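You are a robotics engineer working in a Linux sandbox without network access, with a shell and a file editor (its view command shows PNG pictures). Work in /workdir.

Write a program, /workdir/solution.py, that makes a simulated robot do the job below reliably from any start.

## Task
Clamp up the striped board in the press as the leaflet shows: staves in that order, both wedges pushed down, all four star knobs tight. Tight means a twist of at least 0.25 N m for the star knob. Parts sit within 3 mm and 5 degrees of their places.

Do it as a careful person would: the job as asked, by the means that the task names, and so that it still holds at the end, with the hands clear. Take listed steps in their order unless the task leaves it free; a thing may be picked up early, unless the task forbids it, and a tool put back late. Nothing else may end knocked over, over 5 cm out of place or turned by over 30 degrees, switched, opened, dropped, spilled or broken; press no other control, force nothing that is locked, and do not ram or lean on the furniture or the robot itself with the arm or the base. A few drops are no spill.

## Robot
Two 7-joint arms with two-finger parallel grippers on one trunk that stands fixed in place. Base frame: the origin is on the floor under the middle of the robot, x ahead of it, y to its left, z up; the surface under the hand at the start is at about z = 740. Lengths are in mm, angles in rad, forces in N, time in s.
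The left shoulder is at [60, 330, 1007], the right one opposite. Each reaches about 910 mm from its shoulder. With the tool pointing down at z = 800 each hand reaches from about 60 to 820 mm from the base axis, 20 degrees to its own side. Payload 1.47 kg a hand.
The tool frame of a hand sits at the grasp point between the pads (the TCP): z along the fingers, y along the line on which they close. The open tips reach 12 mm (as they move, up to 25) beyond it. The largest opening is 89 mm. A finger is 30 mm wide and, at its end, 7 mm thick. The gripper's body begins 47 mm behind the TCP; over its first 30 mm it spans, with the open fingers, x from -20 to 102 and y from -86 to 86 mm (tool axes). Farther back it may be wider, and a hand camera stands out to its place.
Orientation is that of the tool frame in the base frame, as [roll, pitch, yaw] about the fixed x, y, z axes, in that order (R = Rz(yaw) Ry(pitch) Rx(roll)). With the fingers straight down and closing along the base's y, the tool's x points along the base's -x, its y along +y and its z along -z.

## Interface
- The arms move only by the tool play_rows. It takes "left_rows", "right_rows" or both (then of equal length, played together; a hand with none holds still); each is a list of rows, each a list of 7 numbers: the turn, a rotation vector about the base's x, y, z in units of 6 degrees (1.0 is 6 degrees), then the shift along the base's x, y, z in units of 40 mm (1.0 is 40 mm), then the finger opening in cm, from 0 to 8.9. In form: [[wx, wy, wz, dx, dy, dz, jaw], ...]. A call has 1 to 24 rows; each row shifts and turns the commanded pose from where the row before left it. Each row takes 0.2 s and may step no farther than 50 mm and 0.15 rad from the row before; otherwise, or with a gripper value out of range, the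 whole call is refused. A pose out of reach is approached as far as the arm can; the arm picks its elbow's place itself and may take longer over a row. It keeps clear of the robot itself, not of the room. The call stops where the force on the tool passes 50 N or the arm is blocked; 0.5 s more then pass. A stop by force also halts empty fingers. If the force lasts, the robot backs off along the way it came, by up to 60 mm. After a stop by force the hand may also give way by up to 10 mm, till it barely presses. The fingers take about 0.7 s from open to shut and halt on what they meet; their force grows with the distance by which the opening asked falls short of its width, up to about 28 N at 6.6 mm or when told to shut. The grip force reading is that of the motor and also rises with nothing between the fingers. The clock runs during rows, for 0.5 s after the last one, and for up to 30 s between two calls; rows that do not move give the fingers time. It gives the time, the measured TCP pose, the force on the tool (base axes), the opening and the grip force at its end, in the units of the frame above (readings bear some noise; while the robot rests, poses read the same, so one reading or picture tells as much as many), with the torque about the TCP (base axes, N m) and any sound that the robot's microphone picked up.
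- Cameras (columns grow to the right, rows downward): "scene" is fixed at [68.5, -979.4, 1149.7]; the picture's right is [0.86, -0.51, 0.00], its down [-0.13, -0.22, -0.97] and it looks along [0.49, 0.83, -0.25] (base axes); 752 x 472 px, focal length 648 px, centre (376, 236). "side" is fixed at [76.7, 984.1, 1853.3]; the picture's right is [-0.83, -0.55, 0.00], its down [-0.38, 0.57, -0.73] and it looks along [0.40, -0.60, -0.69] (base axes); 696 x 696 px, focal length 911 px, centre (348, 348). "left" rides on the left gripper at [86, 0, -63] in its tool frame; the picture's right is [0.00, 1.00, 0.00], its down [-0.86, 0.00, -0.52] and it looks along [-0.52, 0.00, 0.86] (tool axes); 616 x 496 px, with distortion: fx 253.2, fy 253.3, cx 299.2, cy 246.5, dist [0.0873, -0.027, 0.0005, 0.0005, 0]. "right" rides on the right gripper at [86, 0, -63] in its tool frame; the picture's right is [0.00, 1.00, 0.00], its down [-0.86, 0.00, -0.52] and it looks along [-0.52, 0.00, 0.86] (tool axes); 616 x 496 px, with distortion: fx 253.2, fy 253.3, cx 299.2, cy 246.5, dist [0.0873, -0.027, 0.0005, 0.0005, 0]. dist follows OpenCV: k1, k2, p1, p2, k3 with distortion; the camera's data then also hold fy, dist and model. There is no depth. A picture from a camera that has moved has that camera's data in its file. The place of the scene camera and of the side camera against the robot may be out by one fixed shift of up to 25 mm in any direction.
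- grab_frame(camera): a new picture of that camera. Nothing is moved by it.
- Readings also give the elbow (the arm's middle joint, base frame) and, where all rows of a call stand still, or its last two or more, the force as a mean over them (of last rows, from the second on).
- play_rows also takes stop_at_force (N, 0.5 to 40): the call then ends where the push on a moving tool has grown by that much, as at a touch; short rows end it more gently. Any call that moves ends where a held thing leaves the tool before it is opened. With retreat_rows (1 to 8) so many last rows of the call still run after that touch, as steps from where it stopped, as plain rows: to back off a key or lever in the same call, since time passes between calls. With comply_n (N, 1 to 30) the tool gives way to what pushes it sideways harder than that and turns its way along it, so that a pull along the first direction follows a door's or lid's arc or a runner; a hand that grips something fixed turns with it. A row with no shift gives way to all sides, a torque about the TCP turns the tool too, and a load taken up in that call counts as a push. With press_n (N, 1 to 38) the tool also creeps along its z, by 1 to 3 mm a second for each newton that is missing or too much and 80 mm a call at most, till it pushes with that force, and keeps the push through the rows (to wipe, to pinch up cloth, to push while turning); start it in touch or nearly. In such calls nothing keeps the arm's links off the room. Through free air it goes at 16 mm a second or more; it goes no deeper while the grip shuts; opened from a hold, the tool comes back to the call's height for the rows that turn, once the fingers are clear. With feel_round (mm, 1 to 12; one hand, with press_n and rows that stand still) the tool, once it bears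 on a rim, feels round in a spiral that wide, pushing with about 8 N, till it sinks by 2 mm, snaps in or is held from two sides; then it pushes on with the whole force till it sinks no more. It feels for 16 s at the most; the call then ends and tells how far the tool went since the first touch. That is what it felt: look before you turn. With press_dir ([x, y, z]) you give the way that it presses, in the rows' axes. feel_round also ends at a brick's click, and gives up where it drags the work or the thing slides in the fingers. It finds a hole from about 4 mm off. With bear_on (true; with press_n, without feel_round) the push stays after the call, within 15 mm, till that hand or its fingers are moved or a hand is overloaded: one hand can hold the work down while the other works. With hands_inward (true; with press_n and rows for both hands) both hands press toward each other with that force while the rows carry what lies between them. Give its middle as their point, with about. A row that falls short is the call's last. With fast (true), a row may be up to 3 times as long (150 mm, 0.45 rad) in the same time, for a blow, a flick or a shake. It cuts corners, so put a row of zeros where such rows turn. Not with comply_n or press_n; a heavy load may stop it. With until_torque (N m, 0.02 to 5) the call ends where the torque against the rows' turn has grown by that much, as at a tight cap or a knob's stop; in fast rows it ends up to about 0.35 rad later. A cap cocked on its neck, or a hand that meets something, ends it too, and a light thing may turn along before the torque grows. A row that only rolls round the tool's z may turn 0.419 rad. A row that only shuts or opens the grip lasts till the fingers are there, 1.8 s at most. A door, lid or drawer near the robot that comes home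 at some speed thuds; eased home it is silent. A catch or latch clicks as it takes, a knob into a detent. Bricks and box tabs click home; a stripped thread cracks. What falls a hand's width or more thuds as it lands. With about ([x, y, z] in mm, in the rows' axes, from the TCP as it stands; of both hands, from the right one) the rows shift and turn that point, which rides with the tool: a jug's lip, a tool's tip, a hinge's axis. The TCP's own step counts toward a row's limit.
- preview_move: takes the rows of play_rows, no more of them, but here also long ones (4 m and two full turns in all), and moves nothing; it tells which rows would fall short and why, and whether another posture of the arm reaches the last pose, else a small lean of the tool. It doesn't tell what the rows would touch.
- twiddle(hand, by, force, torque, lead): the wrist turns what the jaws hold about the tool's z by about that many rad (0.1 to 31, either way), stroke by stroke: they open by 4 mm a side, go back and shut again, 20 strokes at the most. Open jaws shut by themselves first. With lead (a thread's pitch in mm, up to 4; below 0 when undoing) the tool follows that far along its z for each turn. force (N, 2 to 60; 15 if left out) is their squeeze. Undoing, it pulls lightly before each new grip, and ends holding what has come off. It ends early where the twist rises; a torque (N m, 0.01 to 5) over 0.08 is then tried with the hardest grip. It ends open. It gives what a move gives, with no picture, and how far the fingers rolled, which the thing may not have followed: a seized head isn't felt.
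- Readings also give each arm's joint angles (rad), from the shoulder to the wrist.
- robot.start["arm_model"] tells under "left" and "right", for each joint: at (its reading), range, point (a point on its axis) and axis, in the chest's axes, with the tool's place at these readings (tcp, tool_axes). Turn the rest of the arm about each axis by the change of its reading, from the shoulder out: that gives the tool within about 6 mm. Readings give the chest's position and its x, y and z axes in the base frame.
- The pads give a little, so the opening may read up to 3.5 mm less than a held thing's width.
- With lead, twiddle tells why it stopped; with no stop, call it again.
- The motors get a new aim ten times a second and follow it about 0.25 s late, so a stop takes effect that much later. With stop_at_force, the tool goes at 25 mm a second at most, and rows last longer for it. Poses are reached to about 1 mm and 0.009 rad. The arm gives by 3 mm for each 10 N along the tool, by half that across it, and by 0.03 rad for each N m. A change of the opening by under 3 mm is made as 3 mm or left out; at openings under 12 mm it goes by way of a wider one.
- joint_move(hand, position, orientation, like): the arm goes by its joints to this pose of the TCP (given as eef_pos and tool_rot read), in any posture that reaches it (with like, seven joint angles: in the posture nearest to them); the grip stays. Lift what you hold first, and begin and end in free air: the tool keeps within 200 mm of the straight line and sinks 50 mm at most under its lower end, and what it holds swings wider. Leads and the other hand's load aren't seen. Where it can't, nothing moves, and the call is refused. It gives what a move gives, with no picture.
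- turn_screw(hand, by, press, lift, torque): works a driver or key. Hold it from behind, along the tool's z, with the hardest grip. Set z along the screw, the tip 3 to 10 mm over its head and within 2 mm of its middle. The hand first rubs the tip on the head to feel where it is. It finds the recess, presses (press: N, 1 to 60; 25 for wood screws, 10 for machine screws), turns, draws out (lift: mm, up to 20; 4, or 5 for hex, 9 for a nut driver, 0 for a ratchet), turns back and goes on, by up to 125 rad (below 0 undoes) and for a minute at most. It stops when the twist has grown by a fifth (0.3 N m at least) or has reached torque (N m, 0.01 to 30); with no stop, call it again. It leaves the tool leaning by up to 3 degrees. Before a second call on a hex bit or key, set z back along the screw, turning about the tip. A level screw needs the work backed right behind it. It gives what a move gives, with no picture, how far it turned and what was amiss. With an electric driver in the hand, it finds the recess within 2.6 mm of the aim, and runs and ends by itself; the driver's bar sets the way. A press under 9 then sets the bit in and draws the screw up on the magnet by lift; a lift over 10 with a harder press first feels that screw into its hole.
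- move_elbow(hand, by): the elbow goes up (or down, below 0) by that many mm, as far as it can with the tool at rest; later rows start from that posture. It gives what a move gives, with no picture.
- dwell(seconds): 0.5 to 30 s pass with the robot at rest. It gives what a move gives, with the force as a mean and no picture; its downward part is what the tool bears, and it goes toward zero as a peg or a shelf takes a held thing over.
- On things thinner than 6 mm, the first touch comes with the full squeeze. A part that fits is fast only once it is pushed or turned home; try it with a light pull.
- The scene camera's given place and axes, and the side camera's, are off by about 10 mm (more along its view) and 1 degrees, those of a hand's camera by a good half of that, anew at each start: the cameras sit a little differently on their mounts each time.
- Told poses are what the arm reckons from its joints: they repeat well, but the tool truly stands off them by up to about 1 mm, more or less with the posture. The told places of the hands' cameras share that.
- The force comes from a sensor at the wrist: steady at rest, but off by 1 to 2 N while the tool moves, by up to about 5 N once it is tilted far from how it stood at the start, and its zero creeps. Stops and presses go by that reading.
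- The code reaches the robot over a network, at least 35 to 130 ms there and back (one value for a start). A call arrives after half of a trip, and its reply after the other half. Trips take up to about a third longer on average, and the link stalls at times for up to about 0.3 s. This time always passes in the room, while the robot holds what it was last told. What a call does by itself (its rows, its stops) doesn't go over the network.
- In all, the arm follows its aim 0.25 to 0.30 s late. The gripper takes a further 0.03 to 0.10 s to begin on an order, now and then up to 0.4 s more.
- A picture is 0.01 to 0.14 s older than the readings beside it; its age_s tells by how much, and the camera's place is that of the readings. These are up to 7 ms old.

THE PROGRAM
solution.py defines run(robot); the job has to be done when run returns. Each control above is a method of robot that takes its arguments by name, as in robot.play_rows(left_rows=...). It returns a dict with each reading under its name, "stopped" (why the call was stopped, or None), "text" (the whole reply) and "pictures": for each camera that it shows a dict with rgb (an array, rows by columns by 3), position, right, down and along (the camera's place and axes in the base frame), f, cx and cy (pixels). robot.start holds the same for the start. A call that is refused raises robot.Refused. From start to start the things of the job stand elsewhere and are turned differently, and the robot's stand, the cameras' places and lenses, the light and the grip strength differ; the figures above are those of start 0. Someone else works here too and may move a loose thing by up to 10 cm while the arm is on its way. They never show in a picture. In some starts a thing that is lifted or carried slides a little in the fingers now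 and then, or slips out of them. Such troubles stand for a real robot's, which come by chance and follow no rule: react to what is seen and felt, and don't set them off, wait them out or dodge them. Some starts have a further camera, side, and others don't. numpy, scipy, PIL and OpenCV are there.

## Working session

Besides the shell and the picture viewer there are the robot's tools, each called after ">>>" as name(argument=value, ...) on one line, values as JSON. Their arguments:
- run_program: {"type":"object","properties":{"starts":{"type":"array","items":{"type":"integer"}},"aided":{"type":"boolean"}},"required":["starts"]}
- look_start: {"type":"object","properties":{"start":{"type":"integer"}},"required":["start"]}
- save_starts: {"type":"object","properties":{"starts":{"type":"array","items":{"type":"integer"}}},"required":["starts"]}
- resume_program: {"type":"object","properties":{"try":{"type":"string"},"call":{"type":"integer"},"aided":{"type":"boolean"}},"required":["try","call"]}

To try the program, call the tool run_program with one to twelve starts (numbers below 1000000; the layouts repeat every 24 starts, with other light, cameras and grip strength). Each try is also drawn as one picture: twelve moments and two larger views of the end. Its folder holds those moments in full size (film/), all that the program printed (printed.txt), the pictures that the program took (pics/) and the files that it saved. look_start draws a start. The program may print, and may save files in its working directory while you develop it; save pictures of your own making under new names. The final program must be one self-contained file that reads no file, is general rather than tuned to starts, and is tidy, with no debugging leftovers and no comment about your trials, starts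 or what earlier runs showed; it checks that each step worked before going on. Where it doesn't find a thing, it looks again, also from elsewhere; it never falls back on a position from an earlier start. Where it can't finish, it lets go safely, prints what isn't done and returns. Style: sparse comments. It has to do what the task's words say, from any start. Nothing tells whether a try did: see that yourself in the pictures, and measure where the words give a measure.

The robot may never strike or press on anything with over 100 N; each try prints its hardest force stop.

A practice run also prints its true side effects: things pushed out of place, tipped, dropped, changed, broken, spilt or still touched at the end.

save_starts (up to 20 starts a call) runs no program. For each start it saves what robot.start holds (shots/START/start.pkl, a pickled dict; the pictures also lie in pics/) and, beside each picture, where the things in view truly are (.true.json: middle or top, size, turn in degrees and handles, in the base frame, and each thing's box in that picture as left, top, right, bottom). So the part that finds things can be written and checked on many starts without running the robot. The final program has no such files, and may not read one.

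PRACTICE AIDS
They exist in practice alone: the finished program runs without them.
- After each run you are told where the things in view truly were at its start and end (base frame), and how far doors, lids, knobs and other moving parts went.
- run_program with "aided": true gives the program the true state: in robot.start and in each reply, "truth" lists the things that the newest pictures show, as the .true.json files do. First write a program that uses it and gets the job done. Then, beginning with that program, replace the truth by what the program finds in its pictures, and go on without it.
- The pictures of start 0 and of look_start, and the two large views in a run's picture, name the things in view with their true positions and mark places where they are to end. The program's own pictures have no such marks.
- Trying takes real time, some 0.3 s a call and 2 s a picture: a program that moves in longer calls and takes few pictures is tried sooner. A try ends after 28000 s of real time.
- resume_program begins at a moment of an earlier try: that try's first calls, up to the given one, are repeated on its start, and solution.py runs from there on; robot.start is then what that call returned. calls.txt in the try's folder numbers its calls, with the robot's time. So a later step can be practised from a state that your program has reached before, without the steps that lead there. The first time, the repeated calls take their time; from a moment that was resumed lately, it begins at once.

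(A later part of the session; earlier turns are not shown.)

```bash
            if shift < 8 and turn < 0.06:
                near = norm((goal[:3, 3] - apply(press, (-90, 0, 0)))[:2]) < 160
                return press @ inv(self.press.pose) @ goal if near and support > 0.4 and amount > 30 else goal
        raise Trouble(f"the {self.held.kind.name} keeps sliding in the fingers")

    def lower(self, arm, pose, start, force, stride=2.0):
        """Lowers the held thing from a height above the pose onto it. Returns how far above it it stopped."""
        tool = pose @ self.hold
        error = arm.settle(raised(tool, start))
        arm.go(arm.corrected(tool, error), stride=stride, stop_at_force=force)
        self.check_hold(arm)
        note("lower", arm.pose[:3, 3] - tool[:3, 3])
        return arm.pose[2, 3] - tool[2, 3]

    def release(self, arm, pose, play=5, height=35):
        arm.grip(self.width + play)
        self.held.pose, self.held = pose, None
        arm.rise(height)

    def set_down(self, arm, goals):
        pose = self.line_up(arm, goals, 60)
        self.move(arm, raised(pose @ self.hold, 30))
        self.lower(arm, raised(pose, -0.7), 26, 4, stride=3)
        self.release(arm, pose, 14, 50)

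    def drag(self, thing):
        raise Trouble("drag")

    # ------------------------------------------------------------ steps

    def in_press(self, x, y, z, yaw=0.0):
        return self.press.pose @ flat(x, y, z, yaw)

    def lay_stave(self, kind):
        width = 2 * kind.half[1]
        gaps = [gap for gap in (11, 13, 18, 28, 40, 55, 70, 85) if self.packed + gap + width < 159.5]
        goals = [(self.in_press(-self.packed - gap - width / 2, 0, BED + 11, pi / 2), gap / 40) for gap in gaps]
        arm = self.take(kind, goals)
        stave = self.held
        pose = self.line_up(arm, goals, 36)
        if self.lower(arm, pose, 26, 3) > 3:
            raise Trouble("the stave came down on something")
        self.release(arm, pose, 3.5)
        place = self.in_press(-self.packed - width / 2, 0, BED + 11, pi / 2)
        self.push_home(stave, place)
        self.packed += width
        stave.loose = False

    def push_home(self, stave, place):
        """Pushes a stave along the bed until it lies against the fence or the stave before it."""
        half, others = stave.kind.half[1], self.others(stave)
        x0, x1 = (apply(inv(self.press.pose), T[:3, 3])[0] - half for T in (stave.pose, place))
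        choices = []
        for arm in self.arms:
            for opening, opening_cost in ((60, 0), (0, 1.5)):
                for tilt in TILTS[:7]:
                    tip = finger_reach(opening)
                    front, low = tip * np.sin(tilt) + 15 * np.cos(tilt), tip * np.cos(tilt) + 15 * np.sin(tilt)
                    start, end = (self.press.pose @ tool_pose(x - front, 0, BED + 3.5 + low, 0, tilt) for x in (x0 - 5, x1))
                    cost = strain(arm, end) + crowding([start], opening, others)[0] + 6 * tilt + opening_cost + 4 * (arm is not self.active)
                    choices.append((cost, arm, opening, start, end))
        cost, arm, opening, start, end = min(choices, key=lambda choice: choice[0])
        if not np.isfinite(cost):
            raise Trouble("the stave cannot be pushed home")
        self.use(arm)
        self.travel(arm, raised(start, 34), opening)
        error = arm.settle(raised(start, 30))
        if arm.go(arm.corrected(start, error), stride=5, stop_at_force=5):
            arm.rise(30)
            raise Trouble("the fingers met something behind the stave")
        ahead = self.press.pose[:3, 0]
        near, beyond = (arm.corrected(frame(p=d * ahead) @ end, error) for d in (-4, 5))
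        arm.go(near, stride=5, stop_at_force=8) or arm.go(beyond, stride=1, stop_at_force=7)
        short = (end[:3, 3] - arm.pose[:3, 3]) @ ahead
        note("pushed", short, arm.read("contact_force"))
        arm.go(frame(p=-4 * ahead) @ arm.pose)
        stave.pose = frame(p=-max(short, 0) * ahead) @ place
        arm.rise(60)
        view = arm.look()
        merit, pose = judge(stave.kind, [place], [view], others, sigma=(3, 3, 3, 3, 3, 3))
        note("laid", merit, inv(place) @ pose)
        note("view", view, self)

    def set_wedge(self, slot):
        place = self.in_press(-self.packed - 16, slot, BED + 25)
        goals = [(place, 0)]
        arm = self.take(WEDGE, goals)
        wedge = self.held
        pose = self.line_up(arm, goals, 36)
        for side in (0, 1.2, -1.2, 2.4, -2.4):
            if self.lower(arm, pose @ flat(-2, side, 12), 15, 4, stride=1.5) < 4:
                break
            arm.rise(6)
        else:
            raise Trouble("the wedge did not go into its slot")
        arm.go(raised(pose @ flat(0, side, 0) @ self.hold, -1), stride=1.5, stop_at_force=8)
        note("wedge", arm.pose[:3, 3] - (pose @ self.hold)[:3, 3])
        self.release(arm, place, 12, 40)
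        wedge.loose = False
        return wedge

    def press_down(self, wedge):
        choices = []
        for arm in self.arms:
            for tilt in TILTS[:5]:
                low = 24.5 * np.cos(tilt) + 15 * np.sin(tilt)
                back = (15 * np.cos(tilt) - 24.5 * np.sin(tilt) - 3) * (tilt > 0)
                tool = wedge.pose @ tool_pose(3 + back, 0, 25 + low, 0, tilt)
                choices.append((strain(arm, tool) + 30 * tilt + 2 * (arm is not self.active), arm, tool))
        _, arm, tool = min(choices, key=lambda choice: choice[0])
        self.use(arm)
        self.travel(arm, raised(tool, 25), 0)
        arm.go(raised(tool, -15), stride=2.5, stop_at_force=3)
        note("touch", arm.pose[2, 3] - tool[2, 3], arm.read("contact_force"))
        arm.go(raised(tool, -20), stride=1, stop_at_force=28)
        note("pressed", arm.pose[2, 3] - tool[2, 3], arm.read("contact_force"))
        arm.rise(30)

    def lay_bar(self, y):
        place = self.in_press(BAR_X, y, BED + 33)
        goals = [(place, 0)]
        arm = self.take(BAR, goals)
        bar = self.held
        pose = self.line_up(arm, goals, 50)
        if self.lower(arm, pose, 43, 4) > 3:
            raise Trouble("the bar did not go over the studs")
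        self.release(arm, place, 12, 50)
        bar.loose = False

    def arc(self, knob):
        """The longest clockwise stroke round a knob: the arm and its tool poses."""
        yaws, best = rad(np.arange(175, -176, -5)), (-np.inf,)
        for arm in self.arms:
            base = flat(*knob.at, arm.bearing(knob.pose))
            for tilt in TILTS[:8]:
                hold = grasp(KNOB, np.array([0, 0, 1.0]), np.array([0, -1.0, 0]), tilt, 14 + 6 * np.sin(tilt))
                tools = np.array([base @ flat(0, 0, 0, yaw) @ hold for yaw in yaws])
                ok = arm.reaches(tools) & (clearance(tools, hand_shape(46), self.others(knob)) > 1.5)
                edges = np.flatnonzero(np.diff(np.r_[0, ok, 0])).reshape(-1, 2)
                for a, b in edges:
                    worth = np.log(b - a) - 1.5 * tilt + 0.2 * (arm is self.active)
                    best = max(best, (worth, arm, tools[a:b]), key=lambda choice: choice[0])
        return best[1:]

    def screw_knob(self, x, y):
        start = self.in_press(x, y, STUD_TOP + 11)
        goals = [(start, 0)]
        arm = self.take(KNOB, goals)
        knob = self.held
        pose = self.line_up(arm, goals, 14)
        if self.lower(arm, raised(pose, -9), 14, 4, stride=1) > 6:
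            raise Trouble("the knob did not go onto its stud")
        self.release(arm, flat(*pose[:2, 3], knob.at[2]), 10, 0)
        knob.loose = False
        self.tighten(knob)

    def tighten(self, knob):
        arm, tools = self.arc(knob)
        note("arc", arm.side, len(tools), tools[0], tools[-1])
        self.active.rise(45)
        self.use(arm)
        self.travel(arm, raised(tools[0], 40), 50)
        error = arm.settle(raised(tools[0], 30))
        arm.go(arm.corrected(tools[0], error), stride=5, stop_at_force=6)
        for stroke in range(30):
            path = [arm.corrected(T, error) for T in tools]
            arm.grip(0)
            for i in range(0, len(path), 6):
                stopped = arm.go(*path[i:i + 6], until_torque=0.3)
                if stopped:
                    break
            note("stroke", stroke, i * 5, stopped)
            if stopped:
                for k in range(12):
                    arm.go(flat(*knob.at, -0.05) @ flat(*-knob.at) @ arm.pose_at(arm.aim))
                    if abs(arm.read("wrist_torque")[2]) > 0.5:
                        break
            arm.grip(50)
            if stopped:
                break
            error[2] -= 1.25 * len(path) / 72
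            arm.go(*[arm.corrected(T, error) for T in tools[::-4]], arm.corrected(tools[0], error), turn=0.42, fast=True)
        arm.rise(50)
        view = arm.look()
        merit, pose = judge(KNOB, [knob.pose @ flat(0, 0, -7, a) for a in rad(np.array((0, 15, 30, 45)))], [view], self.others(knob), sigma=(3, 3, 5, 0, 0, 20))
        note("knob", merit, inv(self.press.pose) @ pose)
        knob.pose = pose
        note("view", view, self)

    def steps(self):
        yield "find the press and the parts", self.survey
        for n, name in enumerate(ORDER):
            yield f"lay stave {n + 1} ({name})", lambda name=name: self.lay_stave(STAVES[name])
        for slot in SLOTS:
            yield "set a wedge", lambda slot=slot: self.set_wedge(slot)
        yield "push the wedges down", lambda: [self.press_down(t) for t in self.things * 2 if t.kind is WEDGE]
        for y in BAR_Y:
            yield "lay a bar", lambda y=y: self.lay_bar(y)
        for x, y in ((STUD_X[1], BAR_Y[0]), (STUD_X[0], BAR_Y[0]), (STUD_X[1], BAR_Y[1]), (STUD_X[0], BAR_Y[1])):
            yield "screw on a knob", lambda x=x, y=y: self.screw_knob(x, y)
EOF
cat > ../dev/harness.py <<'EOF'
import sys,os,glob,pickle,builtins,time,json,traceback,cv2,numpy as np
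from scipy.spatial.transform import Rotation
np.set_printoptions(precision=1,suppress=True,linewidth=220)
class H: f=None; t=0; n=0; truth={}; nview=0; M=None
def fmt(a):
    if isinstance(a,np.ndarray) and a.shape==(4,4):
        if a[2,2]<-0.3 and a[2,3]>700:
            y,s=H.M.yaw_and_swing(a); return '<%.1f %.1f %.1f y%.1f t%.1f>'%(*a[:3,3],np.degrees(y),np.degrees(np.linalg.norm(s)))
        return '<%.1f %.1f %.1f | %.1f %.1f %.1f>'%(*a[:3,3],*Rotation.from_matrix(a[:3,:3]).as_euler('xyz',degrees=True))
    if isinstance(a,(float,np.floating)): return '%.2f'%a
    return str(a)
def note(tag,*a):
    if H.f is None: return
    if tag=='view':
        v,job=a; im=cv2.resize(v.image.clip(0,255).astype(np.uint8)[...,::-1],None,fx=1.5,fy=1.5,interpolation=cv2.INTER_CUBIC)
        for t in job.things:
            X,uv,_,_=H.M.edge_points(t.kind.shape,v,np.linalg.inv(v.pose)@t.pose,[o for o in job.things if o is not t])
            for p in uv: cv2.circle(im,(int(((p[0]+.5)*1.5-.5)*16),int(((p[1]+.5)*1.5-.5)*16)),12,(255,0,255),-1,cv2.LINE_AA,4)
        cv2.imwrite('v%04d.jpg'%H.n,im); a=('v%04d.jpg'%H.n,)
    print('%4d %6.1f'%(H.n,H.t),tag,*map(fmt,a),file=H.f,flush=True)
builtins.note=note
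class Proxy:
    def __init__(s,r): s.r=r; s.start=r.start; s.Refused=r.Refused
    def __getattr__(s,name):
        def call(**kw):
            r=getattr(s.r,name)(**kw); H.n+=1; H.t=r.get('time_s',H.t)
            for t in r.get('truth') or []: pass
            if name=='grab_frame':
                H.truth=r.get('truth') or []; print('%4d %6.1f   . grab'%(H.n,H.t),kw['camera'],file=H.f,flush=True)
                p=r['pictures'][kw['camera']]; pickle.dump(({k:v for k,v in p.items() if k!='rgb'},H.last,H.truth),open('g%04d.pkl'%H.n,'wb')); cv2.imwrite('g%04d.png'%H.n,p['rgb'][...,::-1])
            else:
                H.last={k:v for k,v in r.items() if k not in('pictures','text','truth')}
                h='left' if 'left_rows' in kw or kw.get('hand')=='left' else 'right'; T=np.eye(4); T[:3,:3]=Rotation.from_euler('xyz',r[h+'_tool_rot']).as_matrix(); T[:3,3]=r[h+'_eef_pos']
                extra=[l for l in r['text'].split('\n') if any(w in l for w in('sound','heard','short','microphone'))]
                print('%4d %6.1f   .'%(H.n,H.t),h[0],len(kw.get(h+'_rows',[])),fmt(T),'F',np.array(r[h+'_contact_force']),'T %.2f %.2f %.2f'%tuple(r[h+'_wrist_torque']),'g',r[h+'_finger_gap'],{k:v for k,v in kw.items() if 'rows' not in k} or '',r['stopped'] or '',*extra,file=H.f,flush=True)
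            return r
        return call
def save(job,k):
    names={t.kind:t.kind.name for t in job.things}
    pickle.dump(dict(things=[(t.kind.name,t.pose,t.loose) for t in job.things],table=job.table,packed=job.packed,eyes=[vars(a.eye) for a in job.arms],aims=[(a.aim,a.opening) for a in job.arms],active=job.active and job.active.side,n=H.n,k=k),open('state%02d.pkl'%k,'wb'))
def restore(job,path):
    M=H.M; s=pickle.load(open(path,'rb')); K={k.name:k for k in [*M.STOCK,M.HOLDER,M.PRESS,M.LEAFLET]}
    for n,p,l in s['things']: job.things.append(M.Thing(K[n],p)); job.things[-1].loose=l
    job.press=job.things[0]; job.table=s['table']; job.packed=s['packed']; H.n=s['n']
    for a,e,(aim,o) in zip(job.arms,s['eyes'],s['aims']): vars(a.eye).update(e); a.aim=aim; a.opening=o
    job.active={'left':job.left,'right':job.right}.get(s['active']); return s['k']
def start(robot,M):
    H.M=M; H.f=open('log.txt','w'); return Proxy(robot)
EOF
cat > ../solution.py <<'EOF'
import sys; sys.path[:0]=['/workdir/src','/workdir/dev']
from harness import *
import e_job as M
RESUME=None; LAST=99
def run(robot):
    job=M.Job(start(robot,M)); k0=restore(job,RESUME) if RESUME else 0
    for k,(name,step) in enumerate(job.steps()):
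        if k<k0 or k>LAST: continue
        if k: save(job,k)
        note('STEP',k,name)
        try: step()
        except Exception: note('EXC',traceback.format_exc()); print('failed in',k,name); return
EOF
cd /workdir; cat > dev/t_plan.py <<'EOF'
from off import *
from harness import *
import e_job as M
class Fake:
    start=pickle.load(open('/workdir/shots/0/start.pkl','rb'))
H.M=M; H.f=sys.stdout
for run in sorted(glob.glob('/workdir/runs/008_*')):
    job=M.Job(Fake); K={k.name:k for k in [*M.STOCK,M.HOLDER,M.PRESS,M.LEAFLET]}
    job.things=[M.Thing(K[n],p) for n,p in pickle.load(open(run+'/world.pkl','rb'))]; job.press=job.things[0]; job.table=(GRID_X>220)&(abs(GRID_Y-job.press.at[1])<620); print(run)
    def do(kind,goals,place):
        t0=time.time(); p=job.choose(job.spare(kind),goals) if job.spare(kind) else None
        if p: job.active=p.arm; t=p.thing; print('  ',kind.name,p.arm.side,p.final,'%.1f'%p.cost,fmt(p.tool),p.opening,'' if p.final else fmt(p.goals[0][0]),'%.1fs'%(time.time()-t0))
        else:
            print('  ',kind.name,'NONE',[t.at for t in job.spare(kind)])
            if not job.spare(kind): return
            t=job.spare(kind)[0]
        t.pose=place; t.loose=False; return t
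    for n in M.ORDER:
        kind=M.STAVES[n]; w=2*kind.half[1]
        goals=[(job.in_press(-job.packed-g-w/2,0,29,pi/2),g/40) for g in (11,13,18,28,40,55,70,85) if job.packed+g+w<159.5]
        do(kind,goals,job.in_press(-job.packed-w/2,0,29,pi/2)); job.packed+=w
    for s in M.SLOTS: P=job.in_press(-162,s,43); do(M.WEDGE,[(P,0)],P)
    for s in M.BAR_Y: P=job.in_press(-83,s,51); do(M.BAR,[(P,0)],P)
    for x,y in ((-181,-95),(15,-95),(-181,95),(15,95)):
        P=job.in_press(x,y,88); t=do(M.KNOB,[(P,0)],job.in_press(x,y,74))
        if t: a,T=job.arc(t); print('      arc',a.side,len(T)*5,fmt(T[0]))
EOF
cd dev; python t_plan.py 2>&1 | head -90
```

```text
/workdir/runs/008_start30
   walnut left True 2.7 <726.4 366.3 769.0 y-74.5 t0.0> 38.0  0.6s
   ash left True 2.6 <611.4 343.3 768.9 y-91.3 t0.0> 42.0  0.4s
   padauk left True 1.9 <537.9 404.3 768.9 y79.5 t0.0> 36.0  0.4s
   walnut left True 1.9 <658.7 326.2 769.0 y-89.9 t0.0> 38.0  0.4s
   padauk left True 1.9 <394.4 165.7 768.9 y30.5 t0.0> 36.0  0.2s
   ash NONE [array([809.6, 313.1, 751. ])]
   walnut NONE [array([ 445.8, -200.8,  751. ])]
   wedge right True 0.8 <404.2 -331.0 793.0 y106.8 t0.0> 44.0  0.0s
   wedge right False 11.7 <835.2 -234.5 797.0 y-34.3 t35.0> 44.0 <430.0 -60.0 765.0 | 0.0 0.0 -30.0> 0.2s
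   bar right True 1.2 <713.5 -175.4 768.9 y-15.2 t0.0> 50.0  0.5s
   bar left True 2.0 <379.7 45.3 768.9 y3.4 t0.0> 50.0  0.3s
   knob right True 0.3 <747.4 -398.1 788.2 y-3.0 t0.0> 58.0  0.4s
      arc right 275 <549.2 -45.3 835.2 y165.2 t0.0>
   knob right True 1.8 <812.9 -389.6 791.4 y-1.0 t16.0> 58.0  0.3s
      arc right 115 <744.5 -48.6 836.5 y77.6 t12.0>
   knob right True -0.6 <739.2 -328.4 788.2 y27.0 t0.0> 58.0  0.2s
      arc right 275 <549.2 144.7 835.2 y179.1 t0.0>
   knob right True 4.9 <803.3 -323.8 792.2 y35.4 t40.0> 58.0  0.1s
      arc left 275 <745.2 144.7 835.2 y119.9 t0.0>
/workdir/runs/008_start31
   walnut left True 3.4 <716.7 309.8 769.0 y-90.4 t0.0> 30.0  0.8s
   ash left True 1.9 <608.6 362.2 768.9 y87.4 t0.0> 50.0  0.5s
   padauk left True 1.9 <557.4 361.0 768.9 y91.5 t0.0> 36.0  0.5s
   walnut left True 3.1 <760.3 312.9 769.0 y-89.8 t0.0> 38.0  0.5s
   padauk left True 1.9 <420.7 258.4 768.9 y-67.5 t0.0> 36.0  0.3s
   ash NONE [array([856.2, 370.7, 751. ])]
   walnut NONE [array([371.1,  43.7, 751. ])]
   wedge right True 0.8 <519.3 -254.6 793.0 y88.4 t0.0> 44.0  0.0s
   wedge right False 7.3 <545.7 -432.0 793.0 y-18.1 t0.0> 44.0 <430.0 30.0 765.0 | 0.0 0.0 0.0> 0.2s
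   bar right True 1.2 <713.4 -141.6 768.9 y5.8 t0.0> 50.0  0.5s
   bar left True 2.0 <417.6 -254.3 768.9 y-105.5 t0.0> 50.0  0.3s
   knob right True 0.7 <757.6 -287.0 789.2 y-26.3 t4.0> 58.0  0.5s
      arc right 275 <548.2 -45.0 835.2 y165.3 t0.0>
   knob right True 1.5 <752.3 -219.5 790.8 y43.7 t12.0> 58.0  0.3s
      arc right 115 <743.4 -49.5 836.5 y77.5 t12.0>
   knob right True -0.6 <688.1 -291.5 788.2 y-46.3 t0.0> 58.0  0.2s
      arc right 275 <549.2 145.0 835.2 y179.1 t0.0>
   knob right True 4.8 <684.9 -227.6 792.2 y94.6 t40.0> 58.0  0.1s
      arc left 275 <745.2 143.9 835.2 y119.8 t0.0>
/workdir/runs/008_start33
   walnut left True 2.7 <612.0 317.0 769.0 y-83.1 t0.0> 38.0  0.7s
   ash left True 1.9 <462.6 132.6 768.9 y-91.6 t0.0> 50.0  0.4s
   padauk left True 1.9 <505.8 326.8 768.9 y-90.2 t0.0> 36.0  0.5s
   walnut left True 3.5 <763.1 296.9 769.0 y-107.2 t0.0> 38.0  0.4s
   padauk left True 1.9 <385.0 199.8 768.9 y-103.8 t0.0> 36.0  0.2s
   ash left True 15.8 <860.9 394.3 775.3 y-48.1 t55.0> 50.0  1.5s
   walnut NONE [array([ 437.6, -243.8,  751. ])]
   wedge left True 0.0 <437.8 -87.6 793.0 y6.7 t0.0> 44.0  0.0s
   wedge right False 7.3 <678.1 -213.1 793.0 y18.1 t0.0> 44.0 <430.0 30.0 765.0 | 0.0 0.0 0.0> 0.1s
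   bar right True 1.2 <658.1 -135.5 768.9 y-2.8 t0.0> 50.0  0.4s
   bar right True 3.9 <610.8 -497.1 772.9 y-36.9 t25.0> 50.0  0.2s
   knob right True -0.1 <759.3 -291.4 789.2 y48.5 t4.0> 58.0  0.3s
      arc right 275 <548.6 -45.2 835.2 y165.2 t0.0>
   knob right True 1.6 <756.7 -362.3 790.8 y30.7 t12.0> 58.0  0.2s
      arc right 115 <743.9 -49.8 836.5 y77.5 t12.0>
   knob right True -0.6 <689.6 -290.2 788.2 y-88.7 t0.0> 58.0  0.1s
      arc right 275 <549.9 144.8 835.2 y179.1 t0.0>
   knob NONE []
/workdir/runs/008_start34
   walnut right True 3.3 <401.4 -348.8 769.0 y-22.9 t0.0> 38.0  0.5s
   ash left True 2.8 <589.9 197.9 768.9 y21.1 t0.0> 50.0  0.4s
   padauk left True 1.9 <575.2 443.2 768.9 y57.8 t0.0> 36.0  0.4s
   walnut left True 6.2 <707.7 245.2 769.0 y-91.8 t0.0> 25.0  0.3s
   padauk left True 1.9 <378.6 114.0 768.9 y-88.6 t0.0> 36.0  0.2s
   ash left True 3.7 <752.4 302.6 768.9 y90.3 t0.0> 50.0  0.2s
   walnut NONE [array([899.5, 337.1, 751. ])]
   wedge left True 0.0 <461.4 -97.2 793.0 y28.4 t0.0> 44.0  0.0s
   wedge right True 6.3 <885.2 -389.9 796.3 y14.9 t45.0> 44.0  0.0s
   bar right True 1.9 <699.7 -251.4 768.9 y4.3 t0.0> 42.0  0.4s
   bar right True 4.7 <604.4 -179.0 779.0 y-12.2 t16.0> 50.0  0.3s
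   knob right True -0.1 <759.7 -326.5 789.2 y-9.0 t4.0> 58.0  0.2s
      arc right 275 <549.2 -95.5 835.2 y160.6 t0.0>
   knob right True 1.2 <757.1 -397.5 790.8 y10.9 t12.0> 58.0  0.1s
      arc right 155 <745.4 -98.2 836.5 y93.9 t12.0>
   knob NONE []
   knob NONE []
/workdir/runs/008_start35
   walnut left True 2.7 <725.8 361.0 769.0 y-85.3 t0.0> 38.0  0.6s
   ash left True 1.9 <587.1 459.6 768.9 y79.2 t0.0> 50.0  0.3s
   padauk left True 1.9 <492.3 480.1 768.9 y-86.8 t0.0> 36.0  0.4s
   walnut left True 1.9 <655.5 383.0 769.0 y-88.1 t0.0> 38.0  0.5s
   padauk left True 1.9 <410.9 394.1 768.9 y-70.6 t0.0> 36.0  0.2s
   ash left True 8.3 <901.6 421.1 772.7 y11.4 t40.0> 50.0  0.2s
   walnut NONE [array([ 363.1, -239.3,  751. ])]
   wedge right True 1.7 <701.2 -405.1 793.0 y124.9 t0.0> 44.0  0.0s
   wedge right True 1.9 <462.0 -264.1 793.0 y49.6 t0.0> 44.0  0.0s
   bar right True 1.7 <594.6 -93.9 769.9 y8.5 t4.0> 50.0  0.5s
   bar left True 2.0 <408.3 29.5 768.9 y-35.1 t0.0> 50.0  0.3s
   knob right True 0.2 <700.9 -243.3 788.2 y59.5 t0.0> 58.0  0.4s
```

```bash
cd /workdir; ls; wc -l src/* dev/*.py solution.py; cat src/a_geo.py
```

```text
dev
mont.py
pics
runs
shots
solution.py
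src
start0
t1.py
t_tri.py
tmp
tools_a.py
tools_b.py
      0 src/__pycache__
    231 src/a_geo.py
    362 src/b_vis.py
    131 src/c_arm.py
    138 src/d_plan.py
    494 src/e_job.py
     53 dev/arm0.py
    143 dev/geo0.py
     48 dev/harness.py
     74 dev/m_col.py
     18 dev/m_fing.py
     42 dev/m_parts.py
     40 dev/m_parts2.py
     37 dev/m_press.py
     22 dev/off.py
     27 dev/plans.py
     23 dev/t_cal.py
     30 dev/t_det.py
     41 dev/t_fing.py
     12 dev/t_knob.py
     26 dev/t_plan.py
     12 solution.py
   2004 total
"""Clamps up the striped board in the press: staves, wedges, bars, star knobs.

Lengths are in mm, angles in rad. A pose is a 4 x 4 matrix in the base frame unless its name says otherwise.
"""
import cv2
import numpy as np
from numpy import pi, radians as rad
from numpy.linalg import inv, norm
from scipy.spatial.transform import Rotation

TABLE = 740.0
ORDER = ("walnut", "ash", "padauk", "walnut", "padauk", "ash", "walnut")  # from the fence, as on the leaflet

# Places in the press frame: origin on the table under the middle of the fence's face, x towards the fence.
BED = 18.0
SLOTS = (-42.0, 42.0)
BAR_X, BAR_Y = -83.0, (-95.0, 95.0)
STUD_X, STUD_TOP = (15.0, -181.0), 77.0


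# ---------------------------------------------------------------- geometry

def rotv(w):
    return Rotation.from_rotvec(w).as_matrix()


def logv(R):
    return Rotation.from_matrix(R).as_rotvec()


def frame(R=np.eye(3), p=(0, 0, 0)):
    T = np.eye(4)
    T[:3, :3], T[:3, 3] = R, p
    return T


def flat(x, y, z, yaw=0.0):
    c, s = np.cos(yaw), np.sin(yaw)
    return np.array([[c, -s, 0, x], [s, c, 0, y], [0, 0, 1, z], [0, 0, 0, 1.0]])


def turned(*w):
    return frame(rotv(w))


def nudge(v):
    """A small move: three shifts in mm, three turns in hundredths of a radian."""
    return frame(rotv(np.asarray(v[3:6]) / 100), v[:3])


def apply(T, X):
    return np.asarray(X) @ T[:3, :3].T + T[:3, 3]


def wrap(angle, period=2 * pi):
    return (angle + period / 2) % period - period / 2


def heading(v):
    return np.arctan2(v[..., 1], v[..., 0])


def ramp(x, zero, one):
    return np.clip((x - zero) / (one - zero), 0, 1)


def circle(x, y, z, r, n=16):
    a = np.arange(n) * 2 * pi / n
    return np.c_[x + r * np.cos(a), y + r * np.sin(a), np.full(n, z)]


class Shape:
    """Edges to fit to pictures, convex solids that hide what is behind them, and boxes for clearance."""

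    def __init__(self):
        self.ends, self.normals, self.weights = np.zeros((0, 2, 3)), np.zeros((0, 2, 3)), np.zeros(0)
        self.solids, self.corners = [], []
        self.box_poses, self.box_halves = np.zeros((0, 4, 4)), np.zeros((0, 3))

    def edges(self, a, b, n0, n1, weight):
        if weight:
            self.ends = np.r_[self.ends, np.stack([a, b], 1)]
            self.normals = np.r_[self.normals, np.stack(np.broadcast_arrays(n0, n1, a)[:2], 1)]
            self.weights = np.r_[self.weights, np.full(len(a), weight)]

    def prism(self, low, high, weights=(0.3, 1, 1), solid=True):
        """Corners run anticlockwise; the weights are those of the foot, side and top edges."""
        low, high = np.array(low, float), np.array(high, float)
        low2, high2 = np.roll(low, -1, 0), np.roll(high, -1, 0)
        sides = np.cross(low2 - low, high - low)
        sides /= norm(sides, axis=1)[:, None]
        up = np.array([0, 0, 1.0])
        self.edges(low, low2, sides, -up, weights[0])
        self.edges(low, high, sides, np.roll(sides, 1, 0), weights[1])
        self.edges(high, high2, sides, up, weights[2])
        if solid:
            self.solids.append((np.r_[sides, [-up, up]], np.r_[(sides * low).sum(1), -low[0, 2], high[0, 2]]))
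            self.corners.append(np.r_[low, high])
        return self

    def room(self, x0, x1, y0, y1, z0, z1, pose=np.eye(4)):
        low, high = np.array([x0, y0, z0], float), np.array([x1, y1, z1], float)
        self.box_poses = np.r_[self.box_poses, [pose @ frame(p=(low + high) / 2)]]
        self.box_halves = np.r_[self.box_halves, [abs(high - low) / 2]]
        return self

    def box(self, x0, x1, y0, y1, z0, z1, **options):
        y0, y1 = sorted((y0, y1))
        base = [(x0, y0), (x1, y0), (x1, y1), (x0, y1)]
        self.prism([(*p, z0) for p in base], [(*p, z1) for p in base], **options)
        return self.room(x0, x1, y0, y1, z0, z1)

    def rod(self, x, y, r, z0, z1, **options):
        self.prism(circle(x, y, z0, r), circle(x, y, z1, r), **options)
        return self.room(x - r, x + r, y - r, y + r, z0, z1)

    def mark(self, points, facing=(0, 0, 1), weight=1):
        points = np.array(points, float)
        self.edges(points, np.roll(points, -1, 0), np.array(facing, float), np.zeros(3), weight)
        return self


def press_shape():
    s = Shape().box(-208, 30, -135, 135, 0, BED).box(0, 30, -135, 135, BED, 36)
    for side, slot, stud_y in zip((-1, 1), SLOTS, BAR_Y):
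        s.box(-142, 0, side * 112, side * 135, BED, 30)
        s.box(-204, -172, slot - 13, slot + 13, BED, 38)
        for cheek in (-1, 1):
            s.box(-204, -163.6, slot + cheek * 13, slot + cheek * 20, BED, 38)
        for x, foot in zip(STUD_X, (36, 25)):
            s.rod(x, stud_y, 4, foot, STUD_TOP - 1, weights=(0, 1, 0))
        s.room(STUD_X[1] - 7, STUD_X[1] + 7, stud_y - 7, stud_y + 7, BED, 25)
        s.mark(circle(-190.3, slot, 38, 3.8)).mark(circle(15, slot, 36, 3.8)).mark(circle(-196, side * 123, BED, 4.5))
    return s


def stick_shape(length, width, holes=()):
    s = Shape().box(-length / 2, length / 2, -width / 2, width / 2, -11, 11)
    for x in holes:
        for face in (-1, 1):
            s.mark(circle(x, 0, 11 * face, 5), (0, 0, face))
    return s


def wedge_shape():
    """Its upright face looks along x."""
    foot = [(-6, -12, -25), (16, -12, -25), (16, 12, -25), (-6, 12, -25)]
    top = [(-16, -12, 25), (16, -12, 25), (16, 12, 25), (-16, 12, 25)]
    return Shape().prism(foot, top, weights=(1, 1, 1)).room(-16, 16, -12, 12, -25, 25)


def knob_shape():
    lobes = 17 + 2.2 * np.cos(np.arange(48) * pi / 4)
    s = Shape().prism(circle(0, 0, -1, lobes, 48), circle(0, 0, 11, lobes, 48), weights=(1, 0, 1), solid=False)
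    s.prism(circle(0, 0, -1, 15), circle(0, 0, 11, 15), weights=(0, 0, 0))
    s.mark(circle(0, 0, 11, 6.2), weight=3).mark(circle(0, 0, 11, 3.5), weight=1)
    for k in range(3):
        s.room(-19, 19, -11, 11, -11, 11, flat(0, 0, 0, k * pi / 3))
    return s


def leaflet_shape():
    """Origin under the middle of the lower edge, x away from the robot."""
    foot = [(0, -210, 0), (190, -210, 0), (190, 210, 0), (0, 210, 0)]
    ridge = [(190, -210, 265), (191, -210, 265), (191, 210, 265), (190, 210, 265)]
    s = Shape().prism(foot, ridge, weights=(0, 0, 0))
    s.mark([foot[0], foot[3], ridge[3], ridge[0]], (-0.81, 0, 0.58))
    return s.room(0, 326, -210, 210, -60, 0, turned(0, -np.arctan2(265, 190), 0))


def finger_reach(gap):
    return np.interp(gap, (0, 20, 30, 40, 60, 75, 89), (24.5, 25, 24.9, 24, 21.1, 17.3, 12.2))


def hand_shape(gap):
    """In the tool frame; the corners outline what the hand hides from its camera."""
    s, tip, inner = Shape(), finger_reach(gap), gap / 2
    for side in (-1, 1):
        s.box(-15, 15, side * inner, side * (inner + 7), tip - 42, tip, weights=(0, 0, 0))
        s.box(-11, 11, side * (inner + 7), side * (inner + 13.5), tip - 44, tip - 11, weights=(0, 0, 0))
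        link = [(0, 42), (16, 42), (34, 64), (52, 68), (52, 85), (4, 85)]
        s.corners.append(np.array([(x, side * (inner + y), tip - z) for x in (-17, 17) for y, z in link]))
        s.room(-19, 19, side * inner, side * (inner + 24), tip - 58, tip - 42)
        s.room(-19, 19, side * inner, side * (64 + gap / 4), -77, tip - 58)
    s.box(-20, 20, -45, 45, -75, -47, weights=(0, 0, 0))
    return s.room(20, 103, -28, 28, -100, -47).room(-45, 45, -64, 64, -250, -77)


def open_pads_shape():
    """The outline of the wide open pads as the hand's camera sees it."""
    s = Shape()
    for side in (-1, 1):
        a = np.array([(14.8, 52.5, -4), (-14.8, 44.7, -24), (-11, 44.7, 10), (14.8, 46, 10)]) * (1, side, 1)
        b = np.array([(14.8, 52.5, 7), (-14.8, 44.7, 6), (11, 44.7, 10), (14.8, 51, 10)]) * (1, side, 1)
        s.edges(a, b, np.array([0.7, 0, -0.7]), np.zeros(3), 1)
    return s


class Kind:
    def __init__(self, name, shape, half, rests=(np.eye(4),), twins=(np.eye(4),)):
        self.name, self.shape, self.half = name, shape, np.array(half, float)
        self.twins = twins  # turns that map it onto itself
        corners = np.concatenate(shape.corners + [shape.ends.reshape(-1, 3)])
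        self.corners = corners
        self.rests = [flat(0, 0, TABLE - apply(T, corners)[:, 2].min()) @ T for T in rests]


class Thing:
    def __init__(self, kind, pose):
        self.kind, self.pose, self.loose = kind, pose, kind not in (PRESS, LEAFLET)

    @property
    def at(self):
        return self.pose[:3, 3]


def stick(name, length, width, holes=()):
    twins = [np.eye(4)] + [turned(*w) for w in pi * np.eye(3)]
    return Kind(name, stick_shape(length, width, holes), (length / 2, width / 2, 11), twins=twins)


STAVES = {name: stick(name, 220, width) for name, width in (("walnut", 18), ("ash", 30), ("padauk", 16))}
BAR = stick("bar", 230, 30, holes=(-98, 98))
WEDGE = Kind("wedge", wedge_shape(), (16, 12, 25))
KNOB = Kind("knob", knob_shape().prism(circle(0, 0, -11, 8), circle(0, 0, -1, 8), weights=(0, 0, 0)), (19, 19, 11),
            twins=[flat(0, 0, 0, a) for a in rad(np.arange(0, 360, 10))])
HOLDER = Kind("holder", Shape().box(-112.5, 112.5, -60, 60, -10, 10), (112.5, 60, 10))
PRESS = Kind("press", press_shape(), (0, 0, 0))
LEAFLET = Kind("leaflet", leaflet_shape(), (0, 0, 0))
PADS = open_pads_shape()
STOCK = {**{kind: ORDER.count(name) for name, kind in STAVES.items()}, BAR: 2, WEDGE: 2, KNOB: 4}wc: src/__pycache__: Is a directory
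```

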